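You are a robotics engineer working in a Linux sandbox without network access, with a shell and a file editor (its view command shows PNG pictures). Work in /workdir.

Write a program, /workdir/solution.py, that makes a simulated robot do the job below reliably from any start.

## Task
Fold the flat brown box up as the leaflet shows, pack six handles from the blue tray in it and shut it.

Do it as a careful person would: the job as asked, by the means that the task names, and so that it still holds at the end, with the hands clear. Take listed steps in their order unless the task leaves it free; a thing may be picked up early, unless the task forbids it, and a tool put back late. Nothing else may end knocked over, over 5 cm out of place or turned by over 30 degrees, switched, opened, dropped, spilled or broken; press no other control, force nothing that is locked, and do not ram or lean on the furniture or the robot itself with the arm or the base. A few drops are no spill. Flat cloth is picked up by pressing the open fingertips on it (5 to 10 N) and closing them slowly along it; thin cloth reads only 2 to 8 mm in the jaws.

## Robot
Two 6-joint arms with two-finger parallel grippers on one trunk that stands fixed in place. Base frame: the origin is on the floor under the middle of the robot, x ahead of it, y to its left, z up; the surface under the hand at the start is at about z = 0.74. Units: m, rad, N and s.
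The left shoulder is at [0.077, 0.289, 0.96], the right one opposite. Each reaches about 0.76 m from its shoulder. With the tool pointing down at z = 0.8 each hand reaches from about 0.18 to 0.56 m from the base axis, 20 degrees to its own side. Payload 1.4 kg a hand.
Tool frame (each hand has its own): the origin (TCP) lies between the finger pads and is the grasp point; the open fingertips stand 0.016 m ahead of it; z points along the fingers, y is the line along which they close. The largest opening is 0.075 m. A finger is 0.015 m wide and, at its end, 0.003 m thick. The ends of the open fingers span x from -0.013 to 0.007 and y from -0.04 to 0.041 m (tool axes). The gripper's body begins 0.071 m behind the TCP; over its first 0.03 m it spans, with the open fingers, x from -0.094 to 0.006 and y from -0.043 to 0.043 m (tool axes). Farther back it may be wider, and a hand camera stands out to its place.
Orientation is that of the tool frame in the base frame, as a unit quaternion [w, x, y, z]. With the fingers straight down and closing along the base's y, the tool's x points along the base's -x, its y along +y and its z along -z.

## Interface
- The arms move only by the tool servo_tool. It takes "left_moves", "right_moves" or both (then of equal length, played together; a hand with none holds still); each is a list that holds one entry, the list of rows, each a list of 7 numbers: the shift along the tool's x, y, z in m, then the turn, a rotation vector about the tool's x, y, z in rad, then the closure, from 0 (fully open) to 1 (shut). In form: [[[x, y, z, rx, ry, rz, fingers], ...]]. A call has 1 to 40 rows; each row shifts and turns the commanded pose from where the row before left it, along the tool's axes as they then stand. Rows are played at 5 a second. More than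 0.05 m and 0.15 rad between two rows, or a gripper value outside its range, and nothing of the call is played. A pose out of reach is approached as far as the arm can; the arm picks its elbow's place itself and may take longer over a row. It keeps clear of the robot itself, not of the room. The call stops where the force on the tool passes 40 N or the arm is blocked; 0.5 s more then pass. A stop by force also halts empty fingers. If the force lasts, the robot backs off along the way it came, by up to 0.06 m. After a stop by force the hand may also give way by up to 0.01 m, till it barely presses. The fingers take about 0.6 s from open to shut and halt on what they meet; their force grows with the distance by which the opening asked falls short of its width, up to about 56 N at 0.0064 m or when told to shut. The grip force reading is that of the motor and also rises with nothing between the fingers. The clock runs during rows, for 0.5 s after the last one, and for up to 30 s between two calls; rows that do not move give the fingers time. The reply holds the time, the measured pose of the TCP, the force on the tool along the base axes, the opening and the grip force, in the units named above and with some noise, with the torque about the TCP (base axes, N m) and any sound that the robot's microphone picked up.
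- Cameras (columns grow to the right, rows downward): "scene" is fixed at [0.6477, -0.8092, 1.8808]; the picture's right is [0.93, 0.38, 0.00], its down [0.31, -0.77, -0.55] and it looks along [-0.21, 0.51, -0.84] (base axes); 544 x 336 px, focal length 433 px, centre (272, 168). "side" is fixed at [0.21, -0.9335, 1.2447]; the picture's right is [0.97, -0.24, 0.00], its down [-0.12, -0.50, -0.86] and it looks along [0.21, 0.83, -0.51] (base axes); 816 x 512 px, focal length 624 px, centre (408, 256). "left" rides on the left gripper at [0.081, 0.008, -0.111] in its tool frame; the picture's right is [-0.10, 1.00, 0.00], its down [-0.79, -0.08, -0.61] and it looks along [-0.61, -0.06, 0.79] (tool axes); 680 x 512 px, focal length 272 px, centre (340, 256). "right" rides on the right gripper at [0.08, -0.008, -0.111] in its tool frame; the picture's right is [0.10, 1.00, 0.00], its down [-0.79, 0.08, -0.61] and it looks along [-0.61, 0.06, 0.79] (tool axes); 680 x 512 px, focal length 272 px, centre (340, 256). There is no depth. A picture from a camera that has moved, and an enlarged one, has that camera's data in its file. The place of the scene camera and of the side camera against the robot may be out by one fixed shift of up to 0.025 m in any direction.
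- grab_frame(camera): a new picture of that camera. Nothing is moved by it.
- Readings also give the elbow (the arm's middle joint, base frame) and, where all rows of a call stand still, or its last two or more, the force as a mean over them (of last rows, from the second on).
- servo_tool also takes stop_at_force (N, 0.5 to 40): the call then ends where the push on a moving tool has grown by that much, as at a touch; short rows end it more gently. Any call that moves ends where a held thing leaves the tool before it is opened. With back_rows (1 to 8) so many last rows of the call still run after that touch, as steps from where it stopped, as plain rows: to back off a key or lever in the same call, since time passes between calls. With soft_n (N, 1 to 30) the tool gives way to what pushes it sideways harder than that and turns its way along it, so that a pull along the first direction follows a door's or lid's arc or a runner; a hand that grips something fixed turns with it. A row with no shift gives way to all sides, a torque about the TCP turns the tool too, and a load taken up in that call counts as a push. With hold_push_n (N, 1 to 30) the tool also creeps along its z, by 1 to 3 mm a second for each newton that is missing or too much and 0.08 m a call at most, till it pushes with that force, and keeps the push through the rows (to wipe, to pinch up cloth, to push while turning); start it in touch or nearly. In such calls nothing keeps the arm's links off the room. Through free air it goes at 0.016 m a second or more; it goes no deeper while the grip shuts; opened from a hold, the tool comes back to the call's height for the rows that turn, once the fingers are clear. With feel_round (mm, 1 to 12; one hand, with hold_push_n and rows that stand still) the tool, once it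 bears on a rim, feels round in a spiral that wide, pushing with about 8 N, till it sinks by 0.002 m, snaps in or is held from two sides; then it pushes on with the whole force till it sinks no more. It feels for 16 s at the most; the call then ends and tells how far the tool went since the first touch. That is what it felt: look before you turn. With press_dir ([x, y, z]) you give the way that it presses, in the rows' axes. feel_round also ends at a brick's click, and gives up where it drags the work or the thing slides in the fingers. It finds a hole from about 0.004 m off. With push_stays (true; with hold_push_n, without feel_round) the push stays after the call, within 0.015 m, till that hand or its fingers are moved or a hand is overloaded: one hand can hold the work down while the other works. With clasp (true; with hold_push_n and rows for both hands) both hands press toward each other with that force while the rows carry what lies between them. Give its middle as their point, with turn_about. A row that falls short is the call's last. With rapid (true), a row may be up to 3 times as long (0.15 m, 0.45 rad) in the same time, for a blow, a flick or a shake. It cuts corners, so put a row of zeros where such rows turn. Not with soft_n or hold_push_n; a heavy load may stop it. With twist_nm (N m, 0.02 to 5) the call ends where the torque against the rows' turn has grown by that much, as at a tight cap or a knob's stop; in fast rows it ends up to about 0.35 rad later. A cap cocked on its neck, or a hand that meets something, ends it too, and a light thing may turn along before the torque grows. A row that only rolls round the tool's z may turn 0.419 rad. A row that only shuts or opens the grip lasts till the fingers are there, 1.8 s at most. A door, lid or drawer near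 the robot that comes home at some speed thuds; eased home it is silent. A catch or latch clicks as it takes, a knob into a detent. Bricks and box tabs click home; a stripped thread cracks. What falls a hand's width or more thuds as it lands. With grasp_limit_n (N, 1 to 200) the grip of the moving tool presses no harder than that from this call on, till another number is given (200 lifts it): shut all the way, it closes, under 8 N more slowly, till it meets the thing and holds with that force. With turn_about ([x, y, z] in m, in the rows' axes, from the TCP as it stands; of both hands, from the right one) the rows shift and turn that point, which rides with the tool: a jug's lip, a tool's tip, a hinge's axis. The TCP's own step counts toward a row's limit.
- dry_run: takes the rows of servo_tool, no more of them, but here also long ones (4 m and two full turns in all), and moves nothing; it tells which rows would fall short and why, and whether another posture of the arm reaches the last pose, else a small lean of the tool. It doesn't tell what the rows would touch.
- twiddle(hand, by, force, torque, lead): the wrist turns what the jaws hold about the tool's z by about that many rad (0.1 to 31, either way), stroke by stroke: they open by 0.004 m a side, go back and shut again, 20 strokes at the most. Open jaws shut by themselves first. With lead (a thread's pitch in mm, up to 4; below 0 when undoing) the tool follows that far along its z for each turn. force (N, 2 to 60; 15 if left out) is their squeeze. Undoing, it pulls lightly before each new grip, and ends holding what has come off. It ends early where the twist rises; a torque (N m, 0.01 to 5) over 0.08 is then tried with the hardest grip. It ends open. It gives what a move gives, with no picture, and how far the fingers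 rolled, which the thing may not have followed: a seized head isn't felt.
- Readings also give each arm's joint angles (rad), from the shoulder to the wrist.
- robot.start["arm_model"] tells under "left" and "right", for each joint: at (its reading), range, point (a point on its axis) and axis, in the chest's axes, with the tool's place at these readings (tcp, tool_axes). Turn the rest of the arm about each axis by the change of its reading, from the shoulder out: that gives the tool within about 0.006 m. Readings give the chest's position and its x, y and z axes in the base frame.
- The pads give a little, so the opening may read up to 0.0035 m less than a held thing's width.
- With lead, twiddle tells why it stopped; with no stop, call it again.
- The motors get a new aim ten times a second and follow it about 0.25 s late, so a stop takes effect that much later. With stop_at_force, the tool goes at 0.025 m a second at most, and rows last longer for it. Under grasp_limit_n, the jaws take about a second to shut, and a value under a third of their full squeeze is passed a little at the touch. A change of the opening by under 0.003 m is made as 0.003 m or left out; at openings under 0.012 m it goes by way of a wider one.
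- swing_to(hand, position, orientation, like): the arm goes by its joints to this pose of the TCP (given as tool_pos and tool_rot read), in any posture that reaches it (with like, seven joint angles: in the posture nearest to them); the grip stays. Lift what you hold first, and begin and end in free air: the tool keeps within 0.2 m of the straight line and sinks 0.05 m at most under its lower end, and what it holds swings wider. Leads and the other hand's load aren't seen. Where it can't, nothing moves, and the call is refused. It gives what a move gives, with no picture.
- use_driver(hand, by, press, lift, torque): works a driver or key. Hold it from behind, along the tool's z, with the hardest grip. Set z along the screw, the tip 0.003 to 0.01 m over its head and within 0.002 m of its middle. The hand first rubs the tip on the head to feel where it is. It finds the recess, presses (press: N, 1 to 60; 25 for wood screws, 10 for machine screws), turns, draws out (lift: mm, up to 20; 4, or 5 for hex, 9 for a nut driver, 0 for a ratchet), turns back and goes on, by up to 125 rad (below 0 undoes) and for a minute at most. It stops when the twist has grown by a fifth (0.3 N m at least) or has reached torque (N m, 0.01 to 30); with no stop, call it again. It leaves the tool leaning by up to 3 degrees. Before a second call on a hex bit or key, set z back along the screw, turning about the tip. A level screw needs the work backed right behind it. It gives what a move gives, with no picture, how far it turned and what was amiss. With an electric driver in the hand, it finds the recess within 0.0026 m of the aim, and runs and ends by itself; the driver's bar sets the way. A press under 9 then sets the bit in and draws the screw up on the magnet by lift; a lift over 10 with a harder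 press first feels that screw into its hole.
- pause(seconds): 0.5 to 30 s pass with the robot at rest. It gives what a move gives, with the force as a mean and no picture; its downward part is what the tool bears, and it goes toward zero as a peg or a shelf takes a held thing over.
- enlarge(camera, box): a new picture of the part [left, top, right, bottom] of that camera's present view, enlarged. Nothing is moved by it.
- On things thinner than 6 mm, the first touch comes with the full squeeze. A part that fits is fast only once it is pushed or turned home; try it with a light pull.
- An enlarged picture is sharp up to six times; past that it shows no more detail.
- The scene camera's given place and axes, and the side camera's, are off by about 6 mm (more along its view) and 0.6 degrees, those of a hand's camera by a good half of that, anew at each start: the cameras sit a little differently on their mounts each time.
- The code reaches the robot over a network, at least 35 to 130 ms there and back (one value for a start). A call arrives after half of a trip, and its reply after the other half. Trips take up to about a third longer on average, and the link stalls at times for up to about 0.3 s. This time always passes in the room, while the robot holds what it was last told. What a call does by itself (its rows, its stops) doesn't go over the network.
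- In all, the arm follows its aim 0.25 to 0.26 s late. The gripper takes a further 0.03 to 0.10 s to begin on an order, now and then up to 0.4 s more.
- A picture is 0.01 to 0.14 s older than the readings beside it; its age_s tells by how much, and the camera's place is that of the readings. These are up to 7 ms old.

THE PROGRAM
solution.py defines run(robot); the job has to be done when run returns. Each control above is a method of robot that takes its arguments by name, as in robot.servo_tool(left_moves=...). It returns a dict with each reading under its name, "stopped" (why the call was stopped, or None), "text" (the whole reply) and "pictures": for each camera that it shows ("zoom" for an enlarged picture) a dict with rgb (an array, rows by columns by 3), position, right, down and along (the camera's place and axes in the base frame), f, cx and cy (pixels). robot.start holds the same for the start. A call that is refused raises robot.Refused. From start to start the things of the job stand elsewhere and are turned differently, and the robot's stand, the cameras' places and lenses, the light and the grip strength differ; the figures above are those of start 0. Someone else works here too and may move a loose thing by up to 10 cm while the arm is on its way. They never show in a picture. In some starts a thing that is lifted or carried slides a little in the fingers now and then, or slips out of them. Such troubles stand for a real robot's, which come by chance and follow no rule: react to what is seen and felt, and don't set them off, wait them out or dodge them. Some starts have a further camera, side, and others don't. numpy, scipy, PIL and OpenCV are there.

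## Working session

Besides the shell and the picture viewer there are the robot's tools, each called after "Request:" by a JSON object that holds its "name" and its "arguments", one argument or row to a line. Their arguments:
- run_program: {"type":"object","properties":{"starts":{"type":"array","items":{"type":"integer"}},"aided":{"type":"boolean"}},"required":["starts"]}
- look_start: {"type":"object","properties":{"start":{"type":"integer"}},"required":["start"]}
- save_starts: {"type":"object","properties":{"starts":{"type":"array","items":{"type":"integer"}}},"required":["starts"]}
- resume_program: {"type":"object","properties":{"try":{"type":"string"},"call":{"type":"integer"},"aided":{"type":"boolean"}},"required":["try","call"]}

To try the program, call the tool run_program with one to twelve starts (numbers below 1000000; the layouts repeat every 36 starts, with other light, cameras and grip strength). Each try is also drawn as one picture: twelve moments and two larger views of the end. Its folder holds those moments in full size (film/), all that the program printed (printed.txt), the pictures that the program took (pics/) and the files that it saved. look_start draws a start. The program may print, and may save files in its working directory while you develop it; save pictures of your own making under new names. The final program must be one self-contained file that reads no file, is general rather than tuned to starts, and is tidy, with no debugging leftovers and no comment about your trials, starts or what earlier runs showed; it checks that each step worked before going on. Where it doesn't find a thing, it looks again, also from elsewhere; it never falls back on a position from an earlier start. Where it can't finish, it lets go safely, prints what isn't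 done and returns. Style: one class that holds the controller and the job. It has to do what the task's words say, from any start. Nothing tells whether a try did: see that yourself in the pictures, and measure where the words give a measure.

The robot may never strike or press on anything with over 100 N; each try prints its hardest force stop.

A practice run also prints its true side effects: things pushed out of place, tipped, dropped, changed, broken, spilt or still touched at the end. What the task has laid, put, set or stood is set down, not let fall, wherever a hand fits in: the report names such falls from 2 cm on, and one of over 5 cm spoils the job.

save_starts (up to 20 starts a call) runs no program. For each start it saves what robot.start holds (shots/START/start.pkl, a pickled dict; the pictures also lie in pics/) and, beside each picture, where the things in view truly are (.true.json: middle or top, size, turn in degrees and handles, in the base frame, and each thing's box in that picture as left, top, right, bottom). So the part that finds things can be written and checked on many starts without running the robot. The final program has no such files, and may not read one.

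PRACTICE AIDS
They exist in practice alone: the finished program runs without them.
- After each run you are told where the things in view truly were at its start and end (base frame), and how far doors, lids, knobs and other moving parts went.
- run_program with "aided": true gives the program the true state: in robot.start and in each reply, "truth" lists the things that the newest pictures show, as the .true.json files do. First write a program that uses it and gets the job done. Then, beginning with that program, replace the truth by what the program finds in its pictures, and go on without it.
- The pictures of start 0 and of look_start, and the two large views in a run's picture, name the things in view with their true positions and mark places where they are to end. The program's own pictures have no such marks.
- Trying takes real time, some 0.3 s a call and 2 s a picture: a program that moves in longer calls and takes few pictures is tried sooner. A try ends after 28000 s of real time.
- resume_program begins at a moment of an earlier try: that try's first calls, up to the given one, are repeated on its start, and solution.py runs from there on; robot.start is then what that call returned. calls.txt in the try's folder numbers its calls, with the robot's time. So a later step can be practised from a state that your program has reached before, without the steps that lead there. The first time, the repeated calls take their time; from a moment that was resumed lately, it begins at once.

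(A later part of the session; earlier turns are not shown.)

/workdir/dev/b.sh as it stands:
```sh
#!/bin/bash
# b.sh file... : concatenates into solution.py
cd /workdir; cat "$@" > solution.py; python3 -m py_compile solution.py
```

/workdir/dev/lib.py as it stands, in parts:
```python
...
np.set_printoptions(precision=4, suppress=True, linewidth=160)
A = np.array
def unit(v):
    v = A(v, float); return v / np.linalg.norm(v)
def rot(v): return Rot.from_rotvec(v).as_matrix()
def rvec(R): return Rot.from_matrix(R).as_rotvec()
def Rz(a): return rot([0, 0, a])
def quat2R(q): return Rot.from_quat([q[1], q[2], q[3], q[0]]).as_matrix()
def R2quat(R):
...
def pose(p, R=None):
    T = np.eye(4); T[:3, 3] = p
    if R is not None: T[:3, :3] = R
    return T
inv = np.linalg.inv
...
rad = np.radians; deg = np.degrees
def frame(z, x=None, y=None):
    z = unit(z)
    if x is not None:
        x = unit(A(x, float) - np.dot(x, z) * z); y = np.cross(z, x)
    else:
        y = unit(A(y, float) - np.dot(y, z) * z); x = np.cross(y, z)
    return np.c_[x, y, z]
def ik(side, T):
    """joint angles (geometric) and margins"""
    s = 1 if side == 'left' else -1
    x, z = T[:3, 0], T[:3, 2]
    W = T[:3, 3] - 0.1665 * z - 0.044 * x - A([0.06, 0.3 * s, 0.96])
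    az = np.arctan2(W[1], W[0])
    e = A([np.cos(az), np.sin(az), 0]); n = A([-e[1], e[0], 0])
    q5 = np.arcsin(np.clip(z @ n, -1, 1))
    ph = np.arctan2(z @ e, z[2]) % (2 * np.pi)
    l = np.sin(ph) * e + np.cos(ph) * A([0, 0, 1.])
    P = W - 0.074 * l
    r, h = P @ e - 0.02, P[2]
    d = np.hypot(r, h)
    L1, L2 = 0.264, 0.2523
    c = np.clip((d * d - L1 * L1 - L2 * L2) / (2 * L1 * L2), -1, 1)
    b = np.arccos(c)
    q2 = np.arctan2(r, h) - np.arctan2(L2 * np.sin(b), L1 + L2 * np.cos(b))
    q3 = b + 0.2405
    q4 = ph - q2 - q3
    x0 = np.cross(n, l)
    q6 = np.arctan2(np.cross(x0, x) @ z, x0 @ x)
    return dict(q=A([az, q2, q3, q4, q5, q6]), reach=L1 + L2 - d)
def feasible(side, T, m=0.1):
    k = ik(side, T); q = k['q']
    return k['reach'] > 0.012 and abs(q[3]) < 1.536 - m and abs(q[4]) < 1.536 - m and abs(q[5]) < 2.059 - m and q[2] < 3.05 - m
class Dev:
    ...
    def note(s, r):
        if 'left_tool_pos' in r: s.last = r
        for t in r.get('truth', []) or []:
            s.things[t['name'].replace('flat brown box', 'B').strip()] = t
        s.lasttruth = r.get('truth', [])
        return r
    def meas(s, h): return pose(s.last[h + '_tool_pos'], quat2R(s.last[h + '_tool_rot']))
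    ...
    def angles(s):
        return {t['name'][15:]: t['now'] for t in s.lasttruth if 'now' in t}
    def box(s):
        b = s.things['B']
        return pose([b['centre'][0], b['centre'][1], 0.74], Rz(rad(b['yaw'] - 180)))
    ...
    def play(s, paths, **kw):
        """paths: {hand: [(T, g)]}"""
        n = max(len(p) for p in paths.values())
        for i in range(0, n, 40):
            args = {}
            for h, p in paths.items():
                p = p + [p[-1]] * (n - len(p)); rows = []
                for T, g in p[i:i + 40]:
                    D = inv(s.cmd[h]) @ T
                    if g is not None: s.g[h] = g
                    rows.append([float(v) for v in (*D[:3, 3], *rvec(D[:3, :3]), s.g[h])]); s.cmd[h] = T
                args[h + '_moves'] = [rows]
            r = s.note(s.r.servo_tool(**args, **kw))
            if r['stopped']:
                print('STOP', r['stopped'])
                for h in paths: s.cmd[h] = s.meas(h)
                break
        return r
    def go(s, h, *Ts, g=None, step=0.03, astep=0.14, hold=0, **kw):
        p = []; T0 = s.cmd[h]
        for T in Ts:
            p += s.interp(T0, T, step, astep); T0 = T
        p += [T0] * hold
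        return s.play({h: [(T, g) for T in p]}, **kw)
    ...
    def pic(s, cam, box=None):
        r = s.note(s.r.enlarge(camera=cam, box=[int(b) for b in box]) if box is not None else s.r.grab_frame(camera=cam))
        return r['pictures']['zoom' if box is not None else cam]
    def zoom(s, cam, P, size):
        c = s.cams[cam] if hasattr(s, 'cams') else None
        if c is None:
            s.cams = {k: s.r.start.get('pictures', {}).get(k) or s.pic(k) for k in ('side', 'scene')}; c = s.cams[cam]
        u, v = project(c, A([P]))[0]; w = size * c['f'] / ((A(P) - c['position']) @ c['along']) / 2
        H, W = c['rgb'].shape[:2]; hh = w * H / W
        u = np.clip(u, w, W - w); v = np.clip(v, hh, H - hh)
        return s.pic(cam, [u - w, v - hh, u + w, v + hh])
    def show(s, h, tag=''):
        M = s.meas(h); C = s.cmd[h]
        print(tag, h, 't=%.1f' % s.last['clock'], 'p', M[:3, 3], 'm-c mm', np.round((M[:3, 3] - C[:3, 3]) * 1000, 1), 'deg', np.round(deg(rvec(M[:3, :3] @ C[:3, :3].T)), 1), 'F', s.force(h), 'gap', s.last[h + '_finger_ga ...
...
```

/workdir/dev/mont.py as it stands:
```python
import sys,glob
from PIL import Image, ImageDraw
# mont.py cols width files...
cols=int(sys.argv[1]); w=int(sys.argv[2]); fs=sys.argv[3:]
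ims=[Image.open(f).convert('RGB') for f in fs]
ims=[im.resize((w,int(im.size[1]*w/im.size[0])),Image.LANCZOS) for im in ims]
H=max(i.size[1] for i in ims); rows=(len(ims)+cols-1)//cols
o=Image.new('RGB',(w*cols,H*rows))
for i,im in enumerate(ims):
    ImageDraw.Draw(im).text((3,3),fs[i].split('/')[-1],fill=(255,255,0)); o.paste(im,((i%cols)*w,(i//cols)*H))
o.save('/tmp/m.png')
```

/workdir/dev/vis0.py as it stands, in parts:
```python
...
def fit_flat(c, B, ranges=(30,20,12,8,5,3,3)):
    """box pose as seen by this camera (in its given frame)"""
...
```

Request:
{"name": "run_program", "arguments": {
  "starts": [12],
  "aided": true
}}

```text
start 12: the program ran to its end; ended at 47 s after 38 calls; force stops 0; side effects: none; picture: runs/005_start12/film.png
truly, at the start (base frame, m): flat brown box middle [0.395, -0.096, 0.741], turned -176.0 degrees; handle middle [0.409, 0.228, 0.757], turned -89.0 degrees; flat brown box inside top [0.395, -0.097, 0.743], turned -176.0 degrees; handle middle [0.579, 0.219, 0.757], turned -85.0 degrees; handle middle [0.405, 0.156, 0.757], turned -99.0 degrees; handle middle [0.49, 0.152, 0.757], turned -88.0 degrees; handle middle [0.494, 0.224, 0.757], turned -96.0 degrees; handle middle [0.575, 0.147, 0.757], turned -95.0 degrees; flat brown box right front ear middle [0.278, 0.0, 0.741], turned to -0.0 degrees (shut 90.0, open 0.0); flat brown box right side middle [0.284, -0.103, 0.741], turned to 0.0 degrees (shut 90.0, open 0.0); flat brown box front wall middle [0.388, 0.005, 0.741], turned to -0.0 degrees (shut 90.0, open 0.0); flat brown box wall top middle [0.386, 0.032, 0.741], turned to -0.0 degrees (shut 90.0, open 0.0); flat brown box inner wall middle [0.385, 0.059, 0.741], turned to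 0.0 degrees (shut 90.0, open 0.0); blue tray middle [0.492, 0.187, 0.746], turned -93.0 degrees; flat brown box right back ear middle [0.291, -0.203, 0.741], turned to 0.0 degrees (shut 90.0, open 0.0); flat brown box back wall middle [0.401, -0.196, 0.741], turned to -0.0 degrees (shut 90.0, open 0.0)
truly, at the end (base frame, m): flat brown box middle [0.399, -0.095, 0.742], turned -176.0 degrees; handle middle [0.409, 0.228, 0.757], turned -89.0 degrees; flat brown box inside top [0.399, -0.097, 0.743], turned -176.0 degrees; handle middle [0.579, 0.219, 0.757], turned -85.0 degrees; handle middle [0.405, 0.156, 0.757], turned -99.0 degrees; handle middle [0.49, 0.152, 0.757], turned -88.0 degrees; handle middle [0.494, 0.224, 0.757], turned -96.0 degrees; handle middle [0.575, 0.147, 0.757], turned -95.0 degrees; flat brown box inner wall middle [0.389, 0.059, 0.741], turned to 0.0 degrees (shut 90.0, open 0.0); flat brown box wall top middle [0.391, 0.032, 0.741], turned to 0.0 degrees (shut 90.0, open 0.0); flat brown box right side middle [0.288, -0.102, 0.741], turned to -0.0 degrees (shut 90.0, open 0.0); flat brown box front wall middle [0.392, 0.005, 0.741], turned to 0.0 degrees (shut 90.0, open 0.0); flat brown box right back ear middle [0.295, -0.202, 0.742], turned to 0.0 degrees (shut 90.0, open 0.0); flat brown box back wall middle [0.405, -0.196, 0.742], turned to -0.0 degrees (shut 90.0, open 0.0); blue tray middle [0.492, 0.187, 0.746], turned -93.0 degrees; flat brown box left front ear middle [0.503, 0.014, 0.742], turned to 0.0 degrees (shut 90.0, open 0.0)
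truly, parts that move: flat brown box right front ear turns from 90 (shut) to 0 (open) degrees: -0 at the start, -0 to -0 on the way, 0 at the end; flat brown box right side turns from 90 (shut) to 0 (open) degrees: 0 at the start, 0 to 0 on the way, -0 at the end; flat brown box front wall turns from 90 (shut) to 0 (open) degrees: -0 at the start, -0 to -0 on the way, 0 at the end; flat brown box wall top turns from 90 (shut) to 0 (open) degrees: -0 at the start, -0 to -0 on the way, 0 at the end; flat brown box inner wall turns from 90 (shut) to 0 (open) degrees: 0 at the start, 0 to 0 on the way, 0 at the end; flat brown box right back ear turns from 90 (shut) to 0 (open) degrees: 0 at the start, 0 to 0 on the way, 0 at the end; flat brown box back wall turns from 90 (shut) to 0 (open) degrees: -0 at the start, -0 to -0 on the way, -0 at the end; flat brown box left front ear turns from 90 (shut) to 0 (open) degrees: -0 at the start, -0 to -0 on the way, 0 at the end
 side': -0.0, 'right back ear': 0.0, 'inner wall': 0.0, 'wall top': 0.0, 'front wall': 0.0, 'back wall': -0.0, 'right front ear': 0.0}
20 right t=29.6 p [ 0.2694 -0.1447  0.7681] m-c mm [-2.3  0.8 -1.6] deg [0.3 0.7 0.1] F [-0.3 -0.7 -0.6] gap 0.0
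{'right side': -0.0, 'right back ear': 0.0, 'inner wall': 0.0, 'wall top': 0.0, 'front wall': 0.0, 'back wall': -0.0, 'right front ear': 0.0}
35 right t=31.1 p [ 0.2746 -0.144   0.7775] m-c mm [-1.9  1.1 -1.5] deg [0.1 0.7 0. ] F [-0.9 -0.1 -0.4] gap 0.0
{'right side': -0.0, 'right back ear': 0.0, 'inner wall': 0.0, 'wall top': 0.0, 'front wall': 0.0, 'back wall': -0.0, 'right front ear': 0.0}
50 right t=32.5 p [ 0.2856 -0.1433  0.7829] m-c mm [-0.5  1.2 -0.7] deg [ 0.2  0.3 -0. ] F [-0.2 -0.9 -0.6] gap 0.0
{'right side': -0.0, 'inner wall': 0.0, 'right back ear': 0.0, 'wall top': 0.0, 'front wall': 0.0, 'back wall': -0.0, 'right front ear': 0.0}
70 right t=34.2 p [ 0.2957 -0.1448  0.7891] m-c mm [-1.2 -1.1 -0.8] deg [-0.2  0.2 -0.2] F [0.2 0.1 0.3] gap 0.0
{'right side': -0.0, 'inner wall': 0.0, 'right back ear': 0.0, 'wall top': 0.0, 'front wall': 0.0, 'back wall': -0.0, 'left front ear': 0.0}
90 right t=35.9 p [ 0.3086 -0.143   0.7926] m-c mm [-0.6 -0.2  0.6] deg [ 0.  -0.  -0.1] F [-0.2 -0.2 -0.3] gap 0.0
{'right side': -0.0, 'inner wall': 0.0, 'right back ear': 0.0, 'wall top': 0.0, 'front wall': 0.0, 'back wall': -0.0, 'left front ear': 0.0}
110 right t=37.6 p [ 0.321  -0.1415  0.7909] m-c mm [-0.4  0.5  1. ] deg [ 0.  -0.2 -0.1] F [-0.6  0.4  0. ] gap 0.0
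{'inner wall': 0.0, 'right side': -0.0, 'right back ear': 0.0, 'wall top': 0.0, 'front wall': 0.0, 'back wall': -0.0, 'left front ear': 0.0}
130 right t=39.2 p [ 0.3307 -0.1414  0.7855] m-c mm [-1.5 -0.2  1.9] deg [-0.1 -0.1 -0.1] F [ 1.1 -0.7  0.6] gap 0.0
{'inner wall': 0.0, 'right side': -0.0, 'right back ear': 0.0, 'wall top': 0.0, 'back wall': -0.0, 'front wall': 0.0, 'left front ear': 0.0}
{'inner wall': 0.0, 'wall top': 0.0, 'right side': -0.0, 'front wall': 0.0, 'right back ear': 0.0, 'back wall': -0.0, 'left front ear': 0.0}
{'inner wall': 0.0, 'wall top': 0.0, 'right side': -0.0, 'front wall': 0.0, 'right back ear': 0.0, 'back wall': -0.0, 'left front ear': 0.0}
{'inner wall': 0.0, 'wall top': 0.0, 'right side': -0.0, 'front wall': 0.0, 'right back ear': 0.0, 'back wall': -0.0, 'left front ear': 0.0} {'name': 'flat brown box', 'centre': [0.399, -0.095, 0.742], 'size': [0.173, 0.153, 0.003], 'yaw': -176.0, 'tilt': 0, 'foot_top_z': [0.74, 0.743]}
```

```bash
cd /workdir && d=$(ls -d runs/* | tail -1); python3 dev/mont.py 3 600 $d/pics/*zoom.png; cut -c1-170 $d/printed.txt | head -32
```

```text
{'q': array([-0.7889,  0.8086,  1.7365, -0.0104, -0.0291,  0.4827]), 'reach': np.float64(0.1377380113312071)} {'q': array([ 0.9216,  0.3396,  2.5291,  0.0982, -0.196 , -0
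fit left 323 0.29 err mm [-0.9  0.5 -3.3] deg [ 1.5 -0.2 -0.1]
 left t=4.1 p [0.3932 0.0917 0.8284] m-c mm [-33.7 138.7  59.9] deg [ 3.1 14.2 28.3] F [ 1.01 -0.38  0.71] gap 0.0
0.006 left t=5.3 p [0.3924 0.0909 0.8238] m-c mm [-34.5 137.9  61.3] deg [ 3.  14.2 28.2] F [0.02 0.29 0.69] gap 0.0
0.002 left t=6.5 p [0.3917 0.0909 0.821 ] m-c mm [-35.2 137.9  62.5] deg [ 2.9 14.1 28.3] F [ 0.46 -0.13  0.7 ] gap 0.0
-0.002 left t=7.7 p [0.3895 0.0907 0.8169] m-c mm [-37.4 137.7  62.4] deg [ 2.8 14.2 28.1] F [-0.11  0.21  0.47] gap 0.0
-0.006 left t=8.9 p [0.3892 0.0906 0.8124] m-c mm [-37.7 137.6  61.9] deg [ 2.9 14.4 28.2] F [0.   0.41 0.59] gap 0.0
-0.01 left t=10.1 p [0.389  0.09   0.8097] m-c mm [-37.9 137.   63.2] deg [ 2.8 14.2 28.2] F [ 0.11 -0.07  0.98] gap 0.0
-0.015 left t=11.3 p [0.3875 0.0902 0.8042] m-c mm [-39.4 137.2  62.7] deg [ 2.9 14.4 28.2] F [0.16 0.11 1.18] gap 0.0
fit right 129 0.18 err mm [-1.8  0.6 -0.6] deg [-0.6  0.1  1.6]
0.012 right t=17.0 p [ 0.2515 -0.1482  0.7695] m-c mm [ 0.7 -1.3  1.5] deg [0.  0.1 0. ] F [-0.72  0.19  1.11] gap 0.0
0.006 right t=18.2 p [ 0.2512 -0.1478  0.7629] m-c mm [ 0.4 -0.9  0.9] deg [-0.1  0.2  0.2] F [-0.17 -0.41  1.01] gap 0.0
0.002 right t=19.4 p [ 0.2513 -0.1466  0.7591] m-c mm [0.5 0.3 1.1] deg [0.1 0.2 0.2] F [ 0.36 -0.13  0.84] gap 0.0
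-0.002 right t=20.7 p [ 0.2516 -0.1465  0.7559] m-c mm [0.8 0.4 1.9] deg [0.1 0.  0.2] F [-0.15  0.03  2.84] gap 0.0
-0.006 right t=21.9 p [ 0.2517 -0.1468  0.7557] m-c mm [0.9 0.1 5.7] deg [-0.1 -0.1  0. ] F [-1.29 -0.02  6.78] gap 0.0
-0.139 right t=23.2 p [ 0.2525 -0.1472  0.7554] m-c mm [-4.3 -0.7  3.4] deg [-0.5  0.8  0. ] F [-5.48 -0.45  8.92] gap 0.0
-0.135 right t=24.4 p [ 0.2529 -0.1473  0.7554] m-c mm [-7.9 -1.1  3.4] deg [-0.5  1.4  0.1] F [-6.64  0.43 10.74] gap 0.0
-0.131 right t=25.6 p [ 0.2536 -0.1476  0.7556] m-c mm [-11.2  -1.6   3.6] deg [-0.4  2.5  0.1] F [-6.61  0.78  8.95] gap 0.0
-0.127 right t=26.8 p [ 0.254  -0.1477  0.7556] m-c mm [-14.8  -2.    3.6] deg [-0.5  3.2  0.1] F [-7.88  0.91 11.68] gap 0.0
10 right t=28.4 p [ 0.2656 -0.1477  0.7606] m-c mm [-4.3 -2.1 -2.4] deg [-0.3  1.3 -0.2] F [-0.7  0.4 -0.5] gap 0.0
{'right side': -0.0, 'right back ear': 0.0, 'inner wall': 0.0, 'wall top': 0.0, 'front wall': 0.0, 'back wall': -0.0, 'right front ear': 0.0}
20 right t=29.6 p [ 0.2694 -0.1447  0.7681] m-c mm [-2.3  0.8 -1.6] deg [0.3 0.7 0.1] F [-0.3 -0.7 -0.6] gap 0.0
{'right side': -0.0, 'right back ear': 0.0, 'inner wall': 0.0, 'wall top': 0.0, 'front wall': 0.0, 'back wall': -0.0, 'right front ear': 0.0}
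35 right t=31.1 p [ 0.2746 -0.144   0.7775] m-c mm [-1.9  1.1 -1.5] deg [0.1 0.7 0. ] F [-0.9 -0.1 -0.4] gap 0.0
{'right side': -0.0, 'right back ear': 0.0, 'inner wall': 0.0, 'wall top': 0.0, 'front wall': 0.0, 'back wall': -0.0, 'right front ear': 0.0}
50 right t=32.5 p [ 0.2856 -0.1433  0.7829] m-c mm [-0.5  1.2 -0.7] deg [ 0.2  0.3 -0. ] F [-0.2 -0.9 -0.6] gap 0.0
{'right side': -0.0, 'inner wall': 0.0, 'right back ear': 0.0, 'wall top': 0.0, 'front wall': 0.0, 'back wall': -0.0, 'right front ear': 0.0}
70 right t=34.2 p [ 0.2957 -0.1448  0.7891] m-c mm [-1.2 -1.1 -0.8] deg [-0.2  0.2 -0.2] F [0.2 0.1 0.3] gap 0.0
{'right side': -0.0, 'inner wall': 0.0, 'right back ear': 0.0, 'wall top': 0.0, 'front wall': 0.0, 'back wall': -0.0, 'left front ear': 0.0}
90 right t=35.9 p [ 0.3086 -0.143   0.7926] m-c mm [-0.6 -0.2  0.6] deg [ 0.  -0.  -0.1] F [-0.2 -0.2 -0.3] gap 0.0
{'right side': -0.0, 'inner wall': 0.0, 'right back ear': 0.0, 'wall top': 0.0, 'front wall': 0.0, 'back wall': -0.0, 'left front ear': 0.0}
110 right t=37.6 p [ 0.321  -0.1415  0.7909] m-c mm [-0.4  0.5  1. ] deg [ 0.  -0.2 -0.1] F [-0.6  0.4  0. ] gap 0.0
```

View /tmp/m.png

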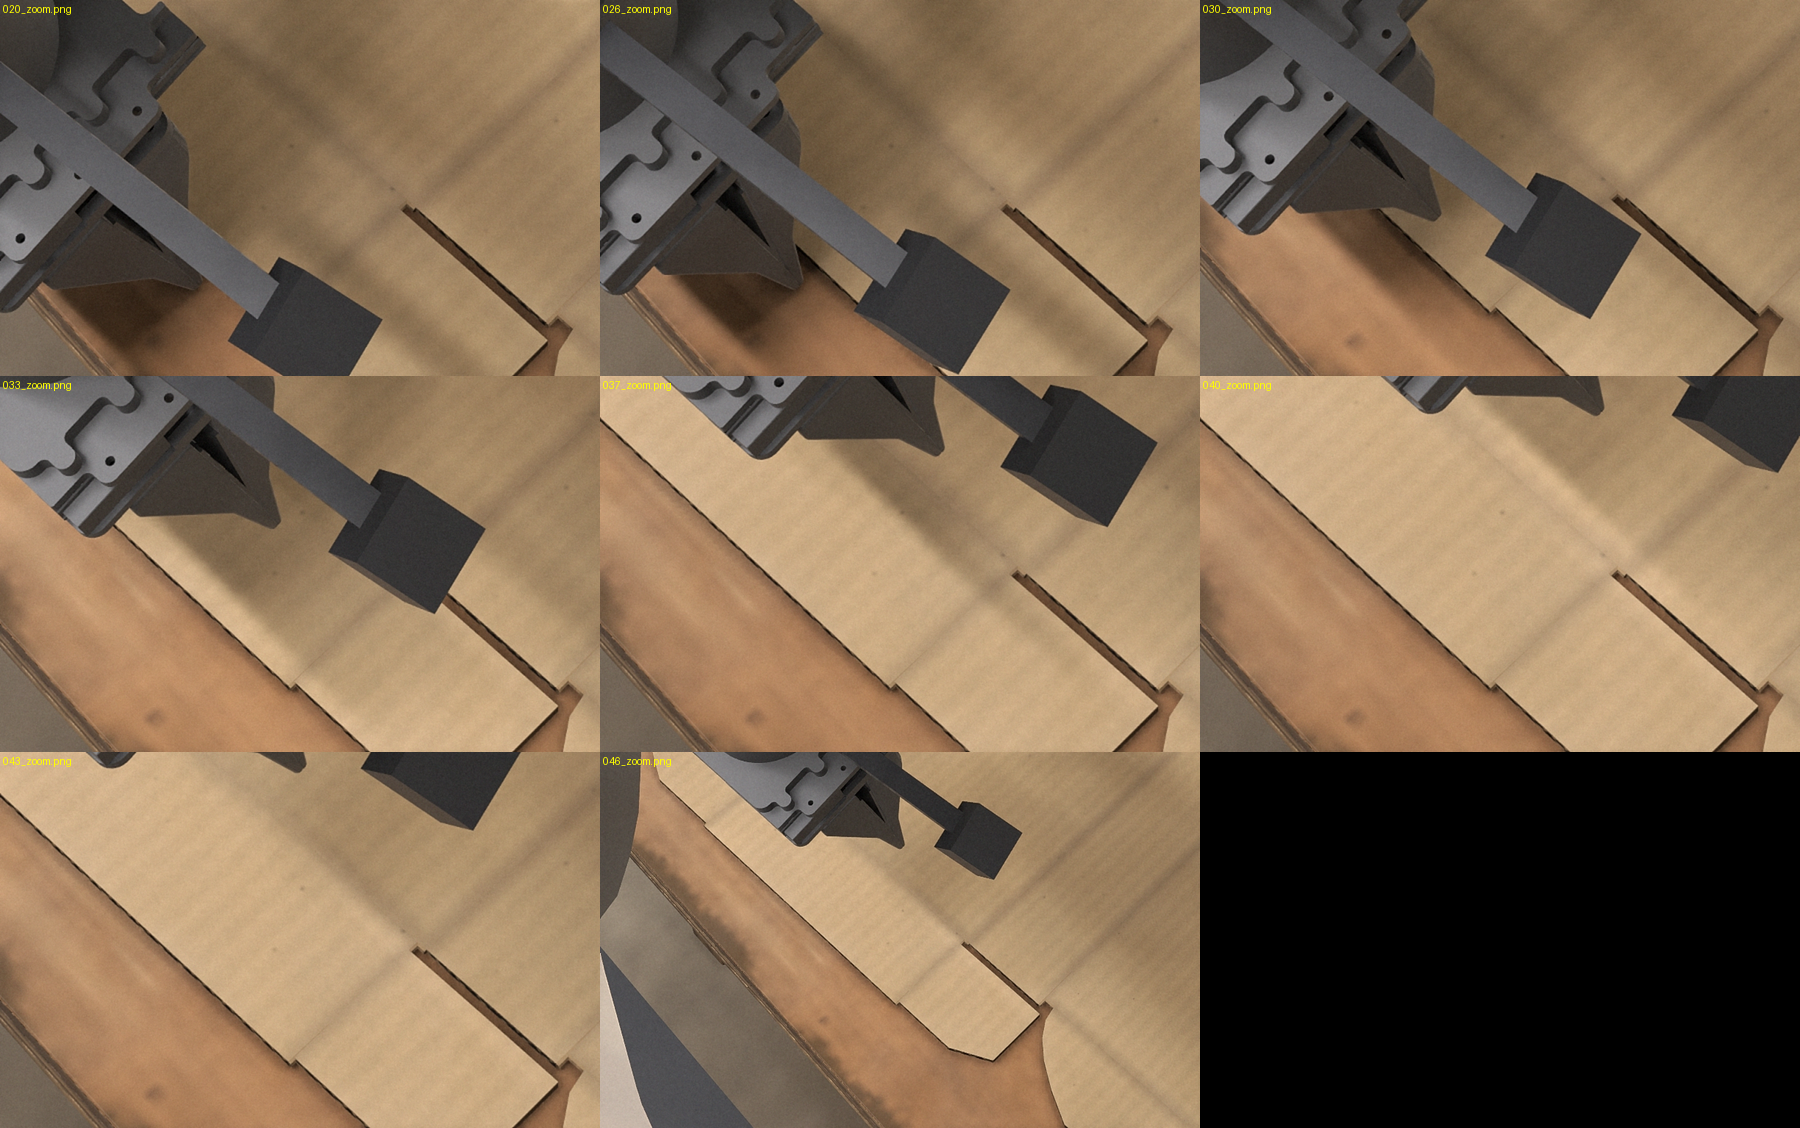

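```bash
cd /workdir && python3 - <<'E'
s=open('dev/lib.py').read()
s=s.replace("""            if r['stopped']:
                print('STOP', r['stopped'])
                for h in paths: s.cmd[h] = s.meas(h)
                break
""","""            odd = [l for l in r['text'].split('\\n') if not l.startswith(('left_','right_','clock','chest')) and 'joints allow' not in l]
            if odd: print('NOTE', odd)
            if r['stopped'] or any('short' in l for l in odd):
                for h in paths: s.cmd[h] = s.meas(h)
                break
""")
s=s.replace("A = np.array\n","""A = np.array
_log = open('log.txt', 'w') if __name__ != 'lib' else None
_print = print
def print(*a):
    if _log: _print(*a, file=_log, flush=True)
    else: _print(*a)
""")
s=s.replace("return {t['name'][15:]: t['now'] for t in s.lasttruth if 'now' in t}","return {t['name'][15:]: t['now'] for t in s.lasttruth if abs(t.get('now', 0)) > 0.5}")
open('dev/lib.py','w').write(s)
E
cat > dev/e2.py <<'E'
TIP = pose([0,0,-0.016])
def correct(d, h, B):
    c = d.pic(h); B2, n, m = fit_flat(c, B); E = B @ inv(B2); M = d.meas(h); Tt = E @ M
    print('fit', h, n, round(m,2), 'err mm', np.round((Tt-M)[:3,3]*1000,1), 'deg', np.round(deg(rvec(E[:3,:3])),1))
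    dp, dR = (Tt-M)[:3,3], E[:3,:3]
    def cmd(T):
        T = B @ T @ TIP
        return pose(T[:3,3]-dp, dR.T @ T[:3,:3])
    return cmd
def run(robot):
    d = Dev(robot); B = d.box()
    RL = frame([0.35,-0.45,-0.82], x=[-0.3,1,0])
    th = rad(15); RR = frame([np.sin(th),0,-np.cos(th)], x=[0,-1,0])
    L = lambda z: pose([0.05,0.05,z], RL)
    Rr = lambda u,z: pose([u,-0.04,z], RR)
    d.go('right', B@Rr(-0.145,0.15)@TIP, B@Rr(-0.145,0.04)@TIP, g=1, hold=2); cr = correct(d,'right',B)
    d.go('left', B@L(0.05)@TIP, g=1, hold=2); cl = correct(d,'left',B)
    d.go('left', cl(L(0.012)), hold=2); d.show('left')
    for z in (0.004,0.0,-0.005,-0.010,-0.015):
        d.go('left', cl(L(z)), hold=2); d.show('left', z)
    for z in (0.012,0.004,-0.001):
        d.go('right', cr(Rr(-0.145,z)), hold=2); d.show('right', z)
    Z = (B@[-0.11,-0.04,0.02,1])[:3]
    d.zoom('side', Z, 0.16)
    for u in (-0.139,-0.135,-0.131,-0.127):
        d.go('right', cr(Rr(u,-0.001)), hold=2); d.show('right', u)
    d.zoom('side', Z, 0.16)
    for a in (10,20,35,50,70,90,110,130):
        r = 0.040 if a<50 else 0.036
        d.go('right', cr(Rr(-0.0865-r*np.cos(rad(a)), r*np.sin(rad(a)))), hold=1, step=0.004); d.show('right', a)
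        if a in (20,50,90,130): d.zoom('side', Z, 0.16)
        print(d.angles())
    d.go('right', cr(Rr(-0.1,0.08)), hold=1); d.zoom('side', Z, 0.16); print(d.angles())
    d.note(robot.pause(seconds=5)); print(d.angles())
    d.zoom('side', Z, 0.5); print(d.angles(), d.things['B'])
E
dev/b.sh dev/lib.py dev/vis0.py dev/e2.py
```

```text
(no output)
```

Request:
{"name": "run_program", "arguments": {
  "starts": [12],
  "aided": true
}}

```text
start 12: the program ran to its end; ended at 44 s after 35 calls; force stops 0; side effects: flat box is still touched; picture: runs/006_start12/film.png
truly, at the start (base frame, m): flat brown box middle [0.395, -0.096, 0.741], turned -176.0 degrees; handle middle [0.409, 0.228, 0.757], turned -89.0 degrees; flat brown box inside top [0.395, -0.097, 0.743], turned -176.0 degrees; handle middle [0.579, 0.219, 0.757], turned -85.0 degrees; handle middle [0.405, 0.156, 0.757], turned -99.0 degrees; handle middle [0.49, 0.152, 0.757], turned -88.0 degrees; handle middle [0.494, 0.224, 0.757], turned -96.0 degrees; handle middle [0.575, 0.147, 0.757], turned -95.0 degrees; flat brown box right front ear middle [0.278, 0.0, 0.741], turned to -0.0 degrees (shut 90.0, open 0.0); flat brown box right side middle [0.284, -0.103, 0.741], turned to 0.0 degrees (shut 90.0, open 0.0); flat brown box front wall middle [0.388, 0.005, 0.741], turned to -0.0 degrees (shut 90.0, open 0.0); flat brown box wall top middle [0.386, 0.032, 0.741], turned to -0.0 degrees (shut 90.0, open 0.0); flat brown box inner wall middle [0.385, 0.059, 0.741], turned to 0.0 degrees (shut 90.0, open 0.0); blue tray middle [0.492, 0.187, 0.746], turned -93.0 degrees; flat brown box right back ear middle [0.291, -0.203, 0.741], turned to 0.0 degrees (shut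 90.0, open 0.0); flat brown box back wall middle [0.401, -0.196, 0.741], turned to -0.0 degrees (shut 90.0, open 0.0)
truly, at the end (base frame, m): flat brown box middle [0.401, -0.101, 0.741], turned -177.0 degrees; handle middle [0.409, 0.228, 0.757], turned -89.0 degrees; flat brown box inside top [0.401, -0.103, 0.743], turned -177.0 degrees; handle middle [0.579, 0.219, 0.757], turned -85.0 degrees; handle middle [0.405, 0.156, 0.757], turned -99.0 degrees; handle middle [0.49, 0.152, 0.757], turned -88.0 degrees; handle middle [0.494, 0.224, 0.757], turned -96.0 degrees; handle middle [0.575, 0.147, 0.757], turned -95.0 degrees; flat brown box front wall middle [0.395, 0.0, 0.741], turned to 0.0 degrees (shut 90.0, open 0.0); flat brown box left front ear middle [0.505, 0.007, 0.742], turned to 0.0 degrees (shut 90.0, open 0.0); flat brown box wall top middle [0.394, 0.027, 0.742], turned to -0.0 degrees (shut 90.0, open 0.0); flat brown box left side middle [0.511, -0.095, 0.742], turned to 0.0 degrees (shut 90.0, open 0.0); flat brown box right side middle [0.29, -0.107, 0.742], turned to 0.0 degrees (shut 90.0, open 0.0); flat brown box right back ear middle [0.296, -0.207, 0.742], turned to 0.0 degrees (shut 90.0, open 0.0); flat brown box inner wall middle [0.392, 0.054, 0.742], turned to -0.0 degrees (shut 90.0, open 0.0); flat brown box back wall middle [0.406, -0.202, 0.741], turned to 0.0 degrees (shut 90.0, open 0.0)
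truly, parts that move: flat brown box right front ear turns from 90 (shut) to 0 (open) degrees: -0 at the start, -0 to -0 on the way, 0 at the end; flat brown box right side turns from 90 (shut) to 0 (open) degrees: 0 at the start, 0 to 0 on the way, 0 at the end; flat brown box front wall turns from 90 (shut) to 0 (open) degrees: -0 at the start, -0 to -0 on the way, 0 at the end; flat brown box wall top turns from 90 (shut) to 0 (open) degrees: -0 at the start, -0 to -0 on the way, -0 at the end; flat brown box inner wall turns from 90 (shut) to 0 (open) degrees: 0 at the start, 0 to 0 on the way, -0 at the end; flat brown box right back ear turns from 90 (shut) to 0 (open) degrees: 0 at the start, 0 to 0 on the way, 0 at the end; flat brown box back wall turns from 90 (shut) to 0 (open) degrees: -0 at the start, -0 to -0 on the way, 0 at the end; flat brown box right lid wing turns from 90 (shut) to 0 (open) degrees: 0 at the start, 0 to 0 on the way, 0 at the end
```

```bash
cd /workdir && d=$(ls -d runs/* | tail -1); python3 dev/mont.py 3 500 $d/pics/*zoom.png; cut -c1-250 $d/log.txt
```

```text
fit right 127 0.11 err mm [-2.   1.  -0.6] deg [-0.7  0.1  1.7]
fit left 173 0.15 err mm [ 0.3  3.5 -4.6] deg [ 2.  -0.9  0.2]
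 left t=9.9 p [ 0.4337 -0.0395  0.7718] m-c mm [-1.3 -0.2  2.1] deg [-0.3 -0.2 -0.1] F [-0.11  0.03  1.2 ] gap 0.0
0.004 left t=11.2 p [ 0.434  -0.0396  0.7638] m-c mm [-1.  -0.3  2.1] deg [-0.1 -0.1  0. ] F [-0.78  0.35  1.35] gap 0.0
0.0 left t=12.4 p [ 0.4345 -0.0403  0.7622] m-c mm [-0.5 -1.   4.5] deg [-0.2 -0.2 -0. ] F [-1.61  1.71  1.6 ] gap 0.0
-0.005 left t=13.6 p [ 0.437  -0.0423  0.7618] m-c mm [ 2.  -3.   9.1] deg [-0.7 -0.7 -0. ] F [-1.29  0.32  2.31] gap 0.0
-0.01 left t=14.8 p [ 0.4387 -0.0438  0.7614] m-c mm [ 3.7 -4.5 13.7] deg [-1.2 -1.2 -0. ] F [-2.52  1.51  3.98] gap 0.0
-0.015 left t=16.0 p [ 0.4413 -0.0466  0.7612] m-c mm [ 6.3 -7.3 18.5] deg [-1.7 -1.8 -0. ] F [-2.48  1.95  4.82] gap 0.0
0.012 right t=17.2 p [ 0.2504 -0.1469  0.7685] m-c mm [-0.6  0.4  0.5] deg [-0.2 -0.   0.2] F [0.04 0.7  0.37] gap 0.0
0.004 right t=18.4 p [ 0.2512 -0.1469  0.7601] m-c mm [0.2 0.4 0.1] deg [-0.1 -0.1  0. ] F [-0.51  0.46  1.04] gap 0.0
-0.001 right t=19.6 p [ 0.2513 -0.1466  0.756 ] m-c mm [0.3 0.7 1. ] deg [-0.1 -0.1  0. ] F [0.14 0.37 0.96] gap 0.0
-0.139 right t=21.0 p [ 0.2535 -0.1474  0.7557] m-c mm [-3.4 -0.5  0.7] deg [-0.3  0.4  0.1] F [-2.3  -0.56  2.7 ] gap 0.0
-0.135 right t=22.2 p [ 0.254  -0.1477  0.7557] m-c mm [-6.9 -1.1  0.7] deg [-0.2  1.1  0.1] F [-4.99  0.33  6.03] gap 0.0
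-0.131 right t=23.4 p [ 0.2604 -0.1472  0.7557] m-c mm [-4.5 -0.8  0.7] deg [-0.2  0.9  0.1] F [-2.66 -1.01  3.61] gap 0.0
-0.127 right t=24.6 p [ 0.2609 -0.1474  0.7557] m-c mm [-8.  -1.3  0.7] deg [-0.5  1.7  0.2] F [-5.08 -0.51  5.43] gap 0.0
10 right t=26.1 p [ 0.2651 -0.1483  0.7602] m-c mm [-4.9 -2.3 -2.8] deg [-0.4  1.  -0. ] F [-0.7  0.3 -0.2] gap 0.0
{}
20 right t=27.3 p [ 0.2698 -0.1456  0.768 ] m-c mm [-2.   0.3 -1.7] deg [-0.   0.5  0.1] F [-0.7 -0.8 -0.4] gap 0.0
{}
35 right t=28.9 p [ 0.2741 -0.1466  0.7767] m-c mm [-2.5 -1.1 -2.3] deg [-0.2  0.5  0.1] F [ 0.7  0.2 -1.4] gap 0.0
{}
50 right t=30.3 p [ 0.285  -0.1453  0.7829] m-c mm [-1.2 -0.4 -0.7] deg [-0.2  0.1  0. ] F [-0.9 -1.4  0.2] gap 0.0
{}
70 right t=32.0 p [ 0.2956 -0.1452  0.7898] m-c mm [-1.4 -1.1 -0.1] deg [-0.5 -0.  -0. ] F [-0.3  0.4 -0.1] gap 0.0
{}
90 right t=33.6 p [ 0.3085 -0.1435  0.7929] m-c mm [-0.8 -0.3  0.9] deg [-0.2 -0.3 -0.1] F [-1.3 -0.5  0.6] gap 0.0
{}
110 right t=35.3 p [ 0.3206 -0.1424  0.7911] m-c mm [-1.  -0.   1.2] deg [-0.3 -0.2 -0.2] F [-1.6  0.8  0.3] gap 0.0
{}
NOTE ['right hand out of reach, approached as far as the arm can: row 3 (row 3: the arm would meet the other arm; short by 0.003 m and 0.0 rad)']
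130 right t=36.5 p [ 0.3236 -0.1436  0.7894] m-c mm [0. 0. 0.] deg [0. 0. 0.] F [ 0.2 -0.4  0.2] gap 0.0
{}
{}
{}
{} {'name': 'flat brown box', 'centre': [0.401, -0.101, 0.741], 'size': [0.173, 0.153, 0.003], 'yaw': -177.0, 'tilt': 0, 'foot_top_z': [0.74, 0.743]}
```

View /tmp/m.png

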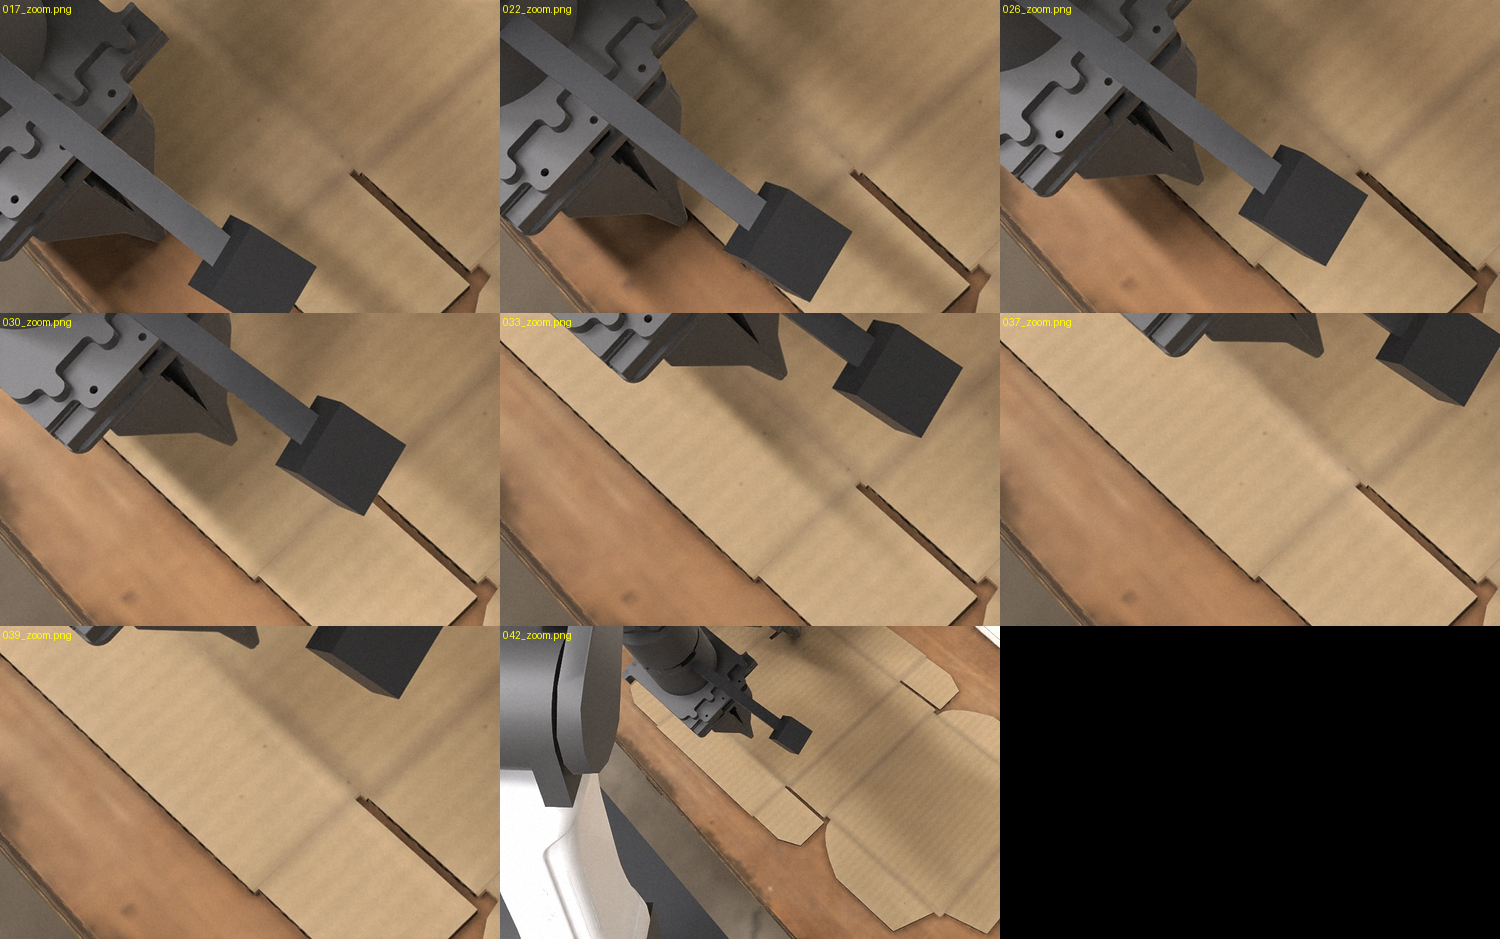

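```bash
cd /workdir && python3 - <<'E'
s=open('dev/lib.py').read()
s=s.replace("return dict(q=A([az, q2, q3, q4, q5, q6]), reach=L1 + L2 - d)","""b0 = A([0.06, 0.3 * s, 0.96]); S = b0 + 0.02 * e; El = S + L1 * (np.sin(q2) * e + np.cos(q2) * A([0, 0, 1.]))
    pts = [b0, S, El, P + b0, W + b0, W + b0]; axes = [A([0, 0, 1.]), n, n, n, -x0, z]
    J = A([np.r_[np.cross(a, T[:3, 3] - p), a] for p, a in zip(pts, axes)]).T
    return dict(q=A([az, q2, q3, q4, q5, q6]), reach=L1 + L2 - d, J=J, pts=A(pts))""")
s=s.replace("            odd = [l","""            s.hist.append(({h: s.cmd[h].copy() for h in s.cmd}, {k: v for k, v in r.items() if k not in ('truth', 'text')}))
            odd = [l""")
s=s.replace("s.n = 0","s.n = 0; s.hist = []")
s=s.replace("def feasible","""KP = A([80, 80, 80, 40, 10, 10.])
def loaded(side, T, F, at=(0, 0, 0.016)):
    \"\"\"command that makes the tip at T push with F\"\"\"
    J = ik(side, T)['J']; w = np.r_[F, np.cross(T[:3, :3] @ at, F)]
    dx = J @ (J.T @ w / KP)
    return pose(T[:3, 3] + dx[:3], rot(dx[3:]) @ T[:3, :3])
def feasible""")
open('dev/lib.py','w').write(s)
E
cat > dev/e2.py <<'E'
TIP = pose([0,0,-0.016])
def correct(d, h, B):
    c = d.pic(h); B2, n, m = fit_flat(c, B); E = B @ inv(B2); M = d.meas(h); Tt = E @ M
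    print('fit', h, n, round(m,2), 'err mm', np.round((Tt-M)[:3,3]*1000,1), 'deg', np.round(deg(rvec(E[:3,:3])),1))
    dp, dR = (Tt-M)[:3,3], E[:3,:3]
    def cmd(T, F=(0,0,0)):
        T = B @ T @ TIP
        return loaded(h, pose(T[:3,3]-dp, dR.T @ T[:3,:3]), B[:3,:3] @ F)
    return cmd
def run(robot):
    d = Dev(robot); B = d.box()
    RL = frame([0.2,-0.45,-0.85], x=[-0.2,1,0])
    th = rad(20); RR = frame([np.sin(th),0,-np.cos(th)], x=[0,-1,0])
    L = lambda z: pose([0.07,0.06,z], RL)
    Rr = lambda u,z: pose([u,-0.06,z], RR)
    d.go('right', B@Rr(-0.145,0.15)@TIP, B@Rr(-0.145,0.04)@TIP, g=1, hold=2)
    d.go('left', B@L(0.05)@TIP, g=1, hold=2); cl = correct(d,'left',B)
    d.go('left', cl(L(0.012)), hold=2); d.show('left')
    for f in (0,5,10,15):
        d.go('left', cl(L(0.002),[0,0,-f]), hold=2, step=0.005); d.show('left', f)
    cr = correct(d,'right',B)
    for z in (0.012,0.004,-0.001):
        d.go('right', cr(Rr(-0.141,z)), hold=2); d.show('right', z)
    Z = (B@[-0.11,-0.06,0.02,1])[:3]
    d.zoom('side', Z, 0.16)
    for f in (2,4,6):
        d.go('right', cr(Rr(-0.137,-0.001),[f,0,-1]), hold=2); d.show('right', f)
    d.zoom('side', Z, 0.16)
    for a in (3,6,10,20,35,50,70,90,110,130):
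        r = 0.050 if a<50 else 0.04; f = 5 if a<50 else 0
        d.go('right', cr(Rr(-0.0865-r*np.cos(rad(a)), -0.001+r*np.sin(rad(a))), [f*np.cos(rad(a)),0,-f*np.sin(rad(a))*0.5]), hold=1, step=0.004); d.show('right', a)
        if a in (6,20,50,90,130): d.zoom('side', Z, 0.16)
        print(d.angles())
    d.go('right', cr(Rr(-0.1,0.08)), hold=1); d.zoom('side', Z, 0.16); print(d.angles())
    d.note(robot.pause(seconds=5)); print(d.angles())
    d.zoom('side', Z, 0.5); print(d.angles(), d.things['B'])
    pickle.dump(d.hist, open('hist.pkl','wb'))
E
dev/b.sh dev/lib.py dev/vis0.py dev/e2.py
```

```text
(no output)
```

Request:
{"name": "run_program", "arguments": {
  "starts": [12],
  "aided": true
}}

```text
start 12: the program ran to its end; ended at 47 s after 36 calls; force stops 0; side effects: flat box is still touched; picture: runs/007_start12/film.png
truly, at the start (base frame, m): flat brown box middle [0.395, -0.096, 0.741], turned -176.0 degrees; handle middle [0.409, 0.228, 0.757], turned -89.0 degrees; flat brown box inside top [0.395, -0.097, 0.743], turned -176.0 degrees; handle middle [0.579, 0.219, 0.757], turned -85.0 degrees; handle middle [0.405, 0.156, 0.757], turned -99.0 degrees; handle middle [0.49, 0.152, 0.757], turned -88.0 degrees; handle middle [0.494, 0.224, 0.757], turned -96.0 degrees; handle middle [0.575, 0.147, 0.757], turned -95.0 degrees; flat brown box right front ear middle [0.278, 0.0, 0.741], turned to -0.0 degrees (shut 90.0, open 0.0); flat brown box right side middle [0.284, -0.103, 0.741], turned to 0.0 degrees (shut 90.0, open 0.0); flat brown box front wall middle [0.388, 0.005, 0.741], turned to -0.0 degrees (shut 90.0, open 0.0); flat brown box wall top middle [0.386, 0.032, 0.741], turned to -0.0 degrees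 (shut 90.0, open 0.0); flat brown box inner wall middle [0.385, 0.059, 0.741], turned to 0.0 degrees (shut 90.0, open 0.0); blue tray middle [0.492, 0.187, 0.746], turned -93.0 degrees; flat brown box right back ear middle [0.291, -0.203, 0.741], turned to 0.0 degrees (shut 90.0, open 0.0); flat brown box back wall middle [0.401, -0.196, 0.741], turned to -0.0 degrees (shut 90.0, open 0.0)
truly, at the end (base frame, m): flat brown box middle [0.396, -0.096, 0.741], turned -177.0 degrees; handle middle [0.409, 0.228, 0.757], turned -89.0 degrees; flat brown box inside top [0.396, -0.098, 0.743], turned -177.0 degrees; handle middle [0.579, 0.219, 0.757], turned -85.0 degrees; handle middle [0.405, 0.156, 0.757], turned -99.0 degrees; handle middle [0.49, 0.152, 0.757], turned -88.0 degrees; handle middle [0.494, 0.224, 0.757], turned -96.0 degrees; handle middle [0.575, 0.147, 0.757], turned -95.0 degrees; flat brown box left front ear middle [0.5, 0.012, 0.742], turned to 0.0 degrees (shut 90.0, open 0.0); flat brown box front wall middle [0.39, 0.004, 0.742], turned to 0.1 degrees (shut 90.0, open 0.0); flat brown box left side middle [0.506, -0.09, 0.741], turned to 0.0 degrees (shut 90.0, open 0.0); flat brown box wall top middle [0.388, 0.032, 0.742], turned to -0.0 degrees (shut 90.0, open 0.0); flat brown box right back ear middle [0.291, -0.203, 0.742], turned to -0.0 degrees (shut 90.0, open 0.0); flat brown box inner wall middle [0.386, 0.058, 0.742], turned to -0.0 degrees (shut 90.0, open 0.0); flat brown box right side middle [0.285, -0.103, 0.742], turned to -0.0 degrees (shut 90.0, open 0.0); flat brown box back wall middle [0.401, -0.197, 0.742], turned to -0.0 degrees (shut 90.0, open 0.0)
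truly, parts that move: flat brown box right front ear turns from 90 (shut) to 0 (open) degrees: -0 at the start, -0 to -0 on the way, -0 at the end; flat brown box right side turns from 90 (shut) to 0 (open) degrees: 0 at the start, 0 to 0 on the way, -0 at the end; flat brown box front wall turns from 90 (shut) to 0 (open) degrees: -0 at the start, -0 to 0.1 on the way, 0.1 at the end; flat brown box wall top turns from 90 (shut) to 0 (open) degrees: -0 at the start, -0 to -0 on the way, -0 at the end; flat brown box inner wall turns from 90 (shut) to 0 (open) degrees: 0 at the start, 0 to 0 on the way, -0 at the end; flat brown box right back ear turns from 90 (shut) to 0 (open) degrees: 0 at the start, 0 to 0 on the way, -0 at the end; flat brown box back wall turns from 90 (shut) to 0 (open) degrees: -0 at the start, -0 to -0 on the way, -0 at the end; flat brown box right lid wing turns from 90 (shut) to 0 (open) degrees: 0 at the start, 0 to 0 on the way, -0 at the end
```

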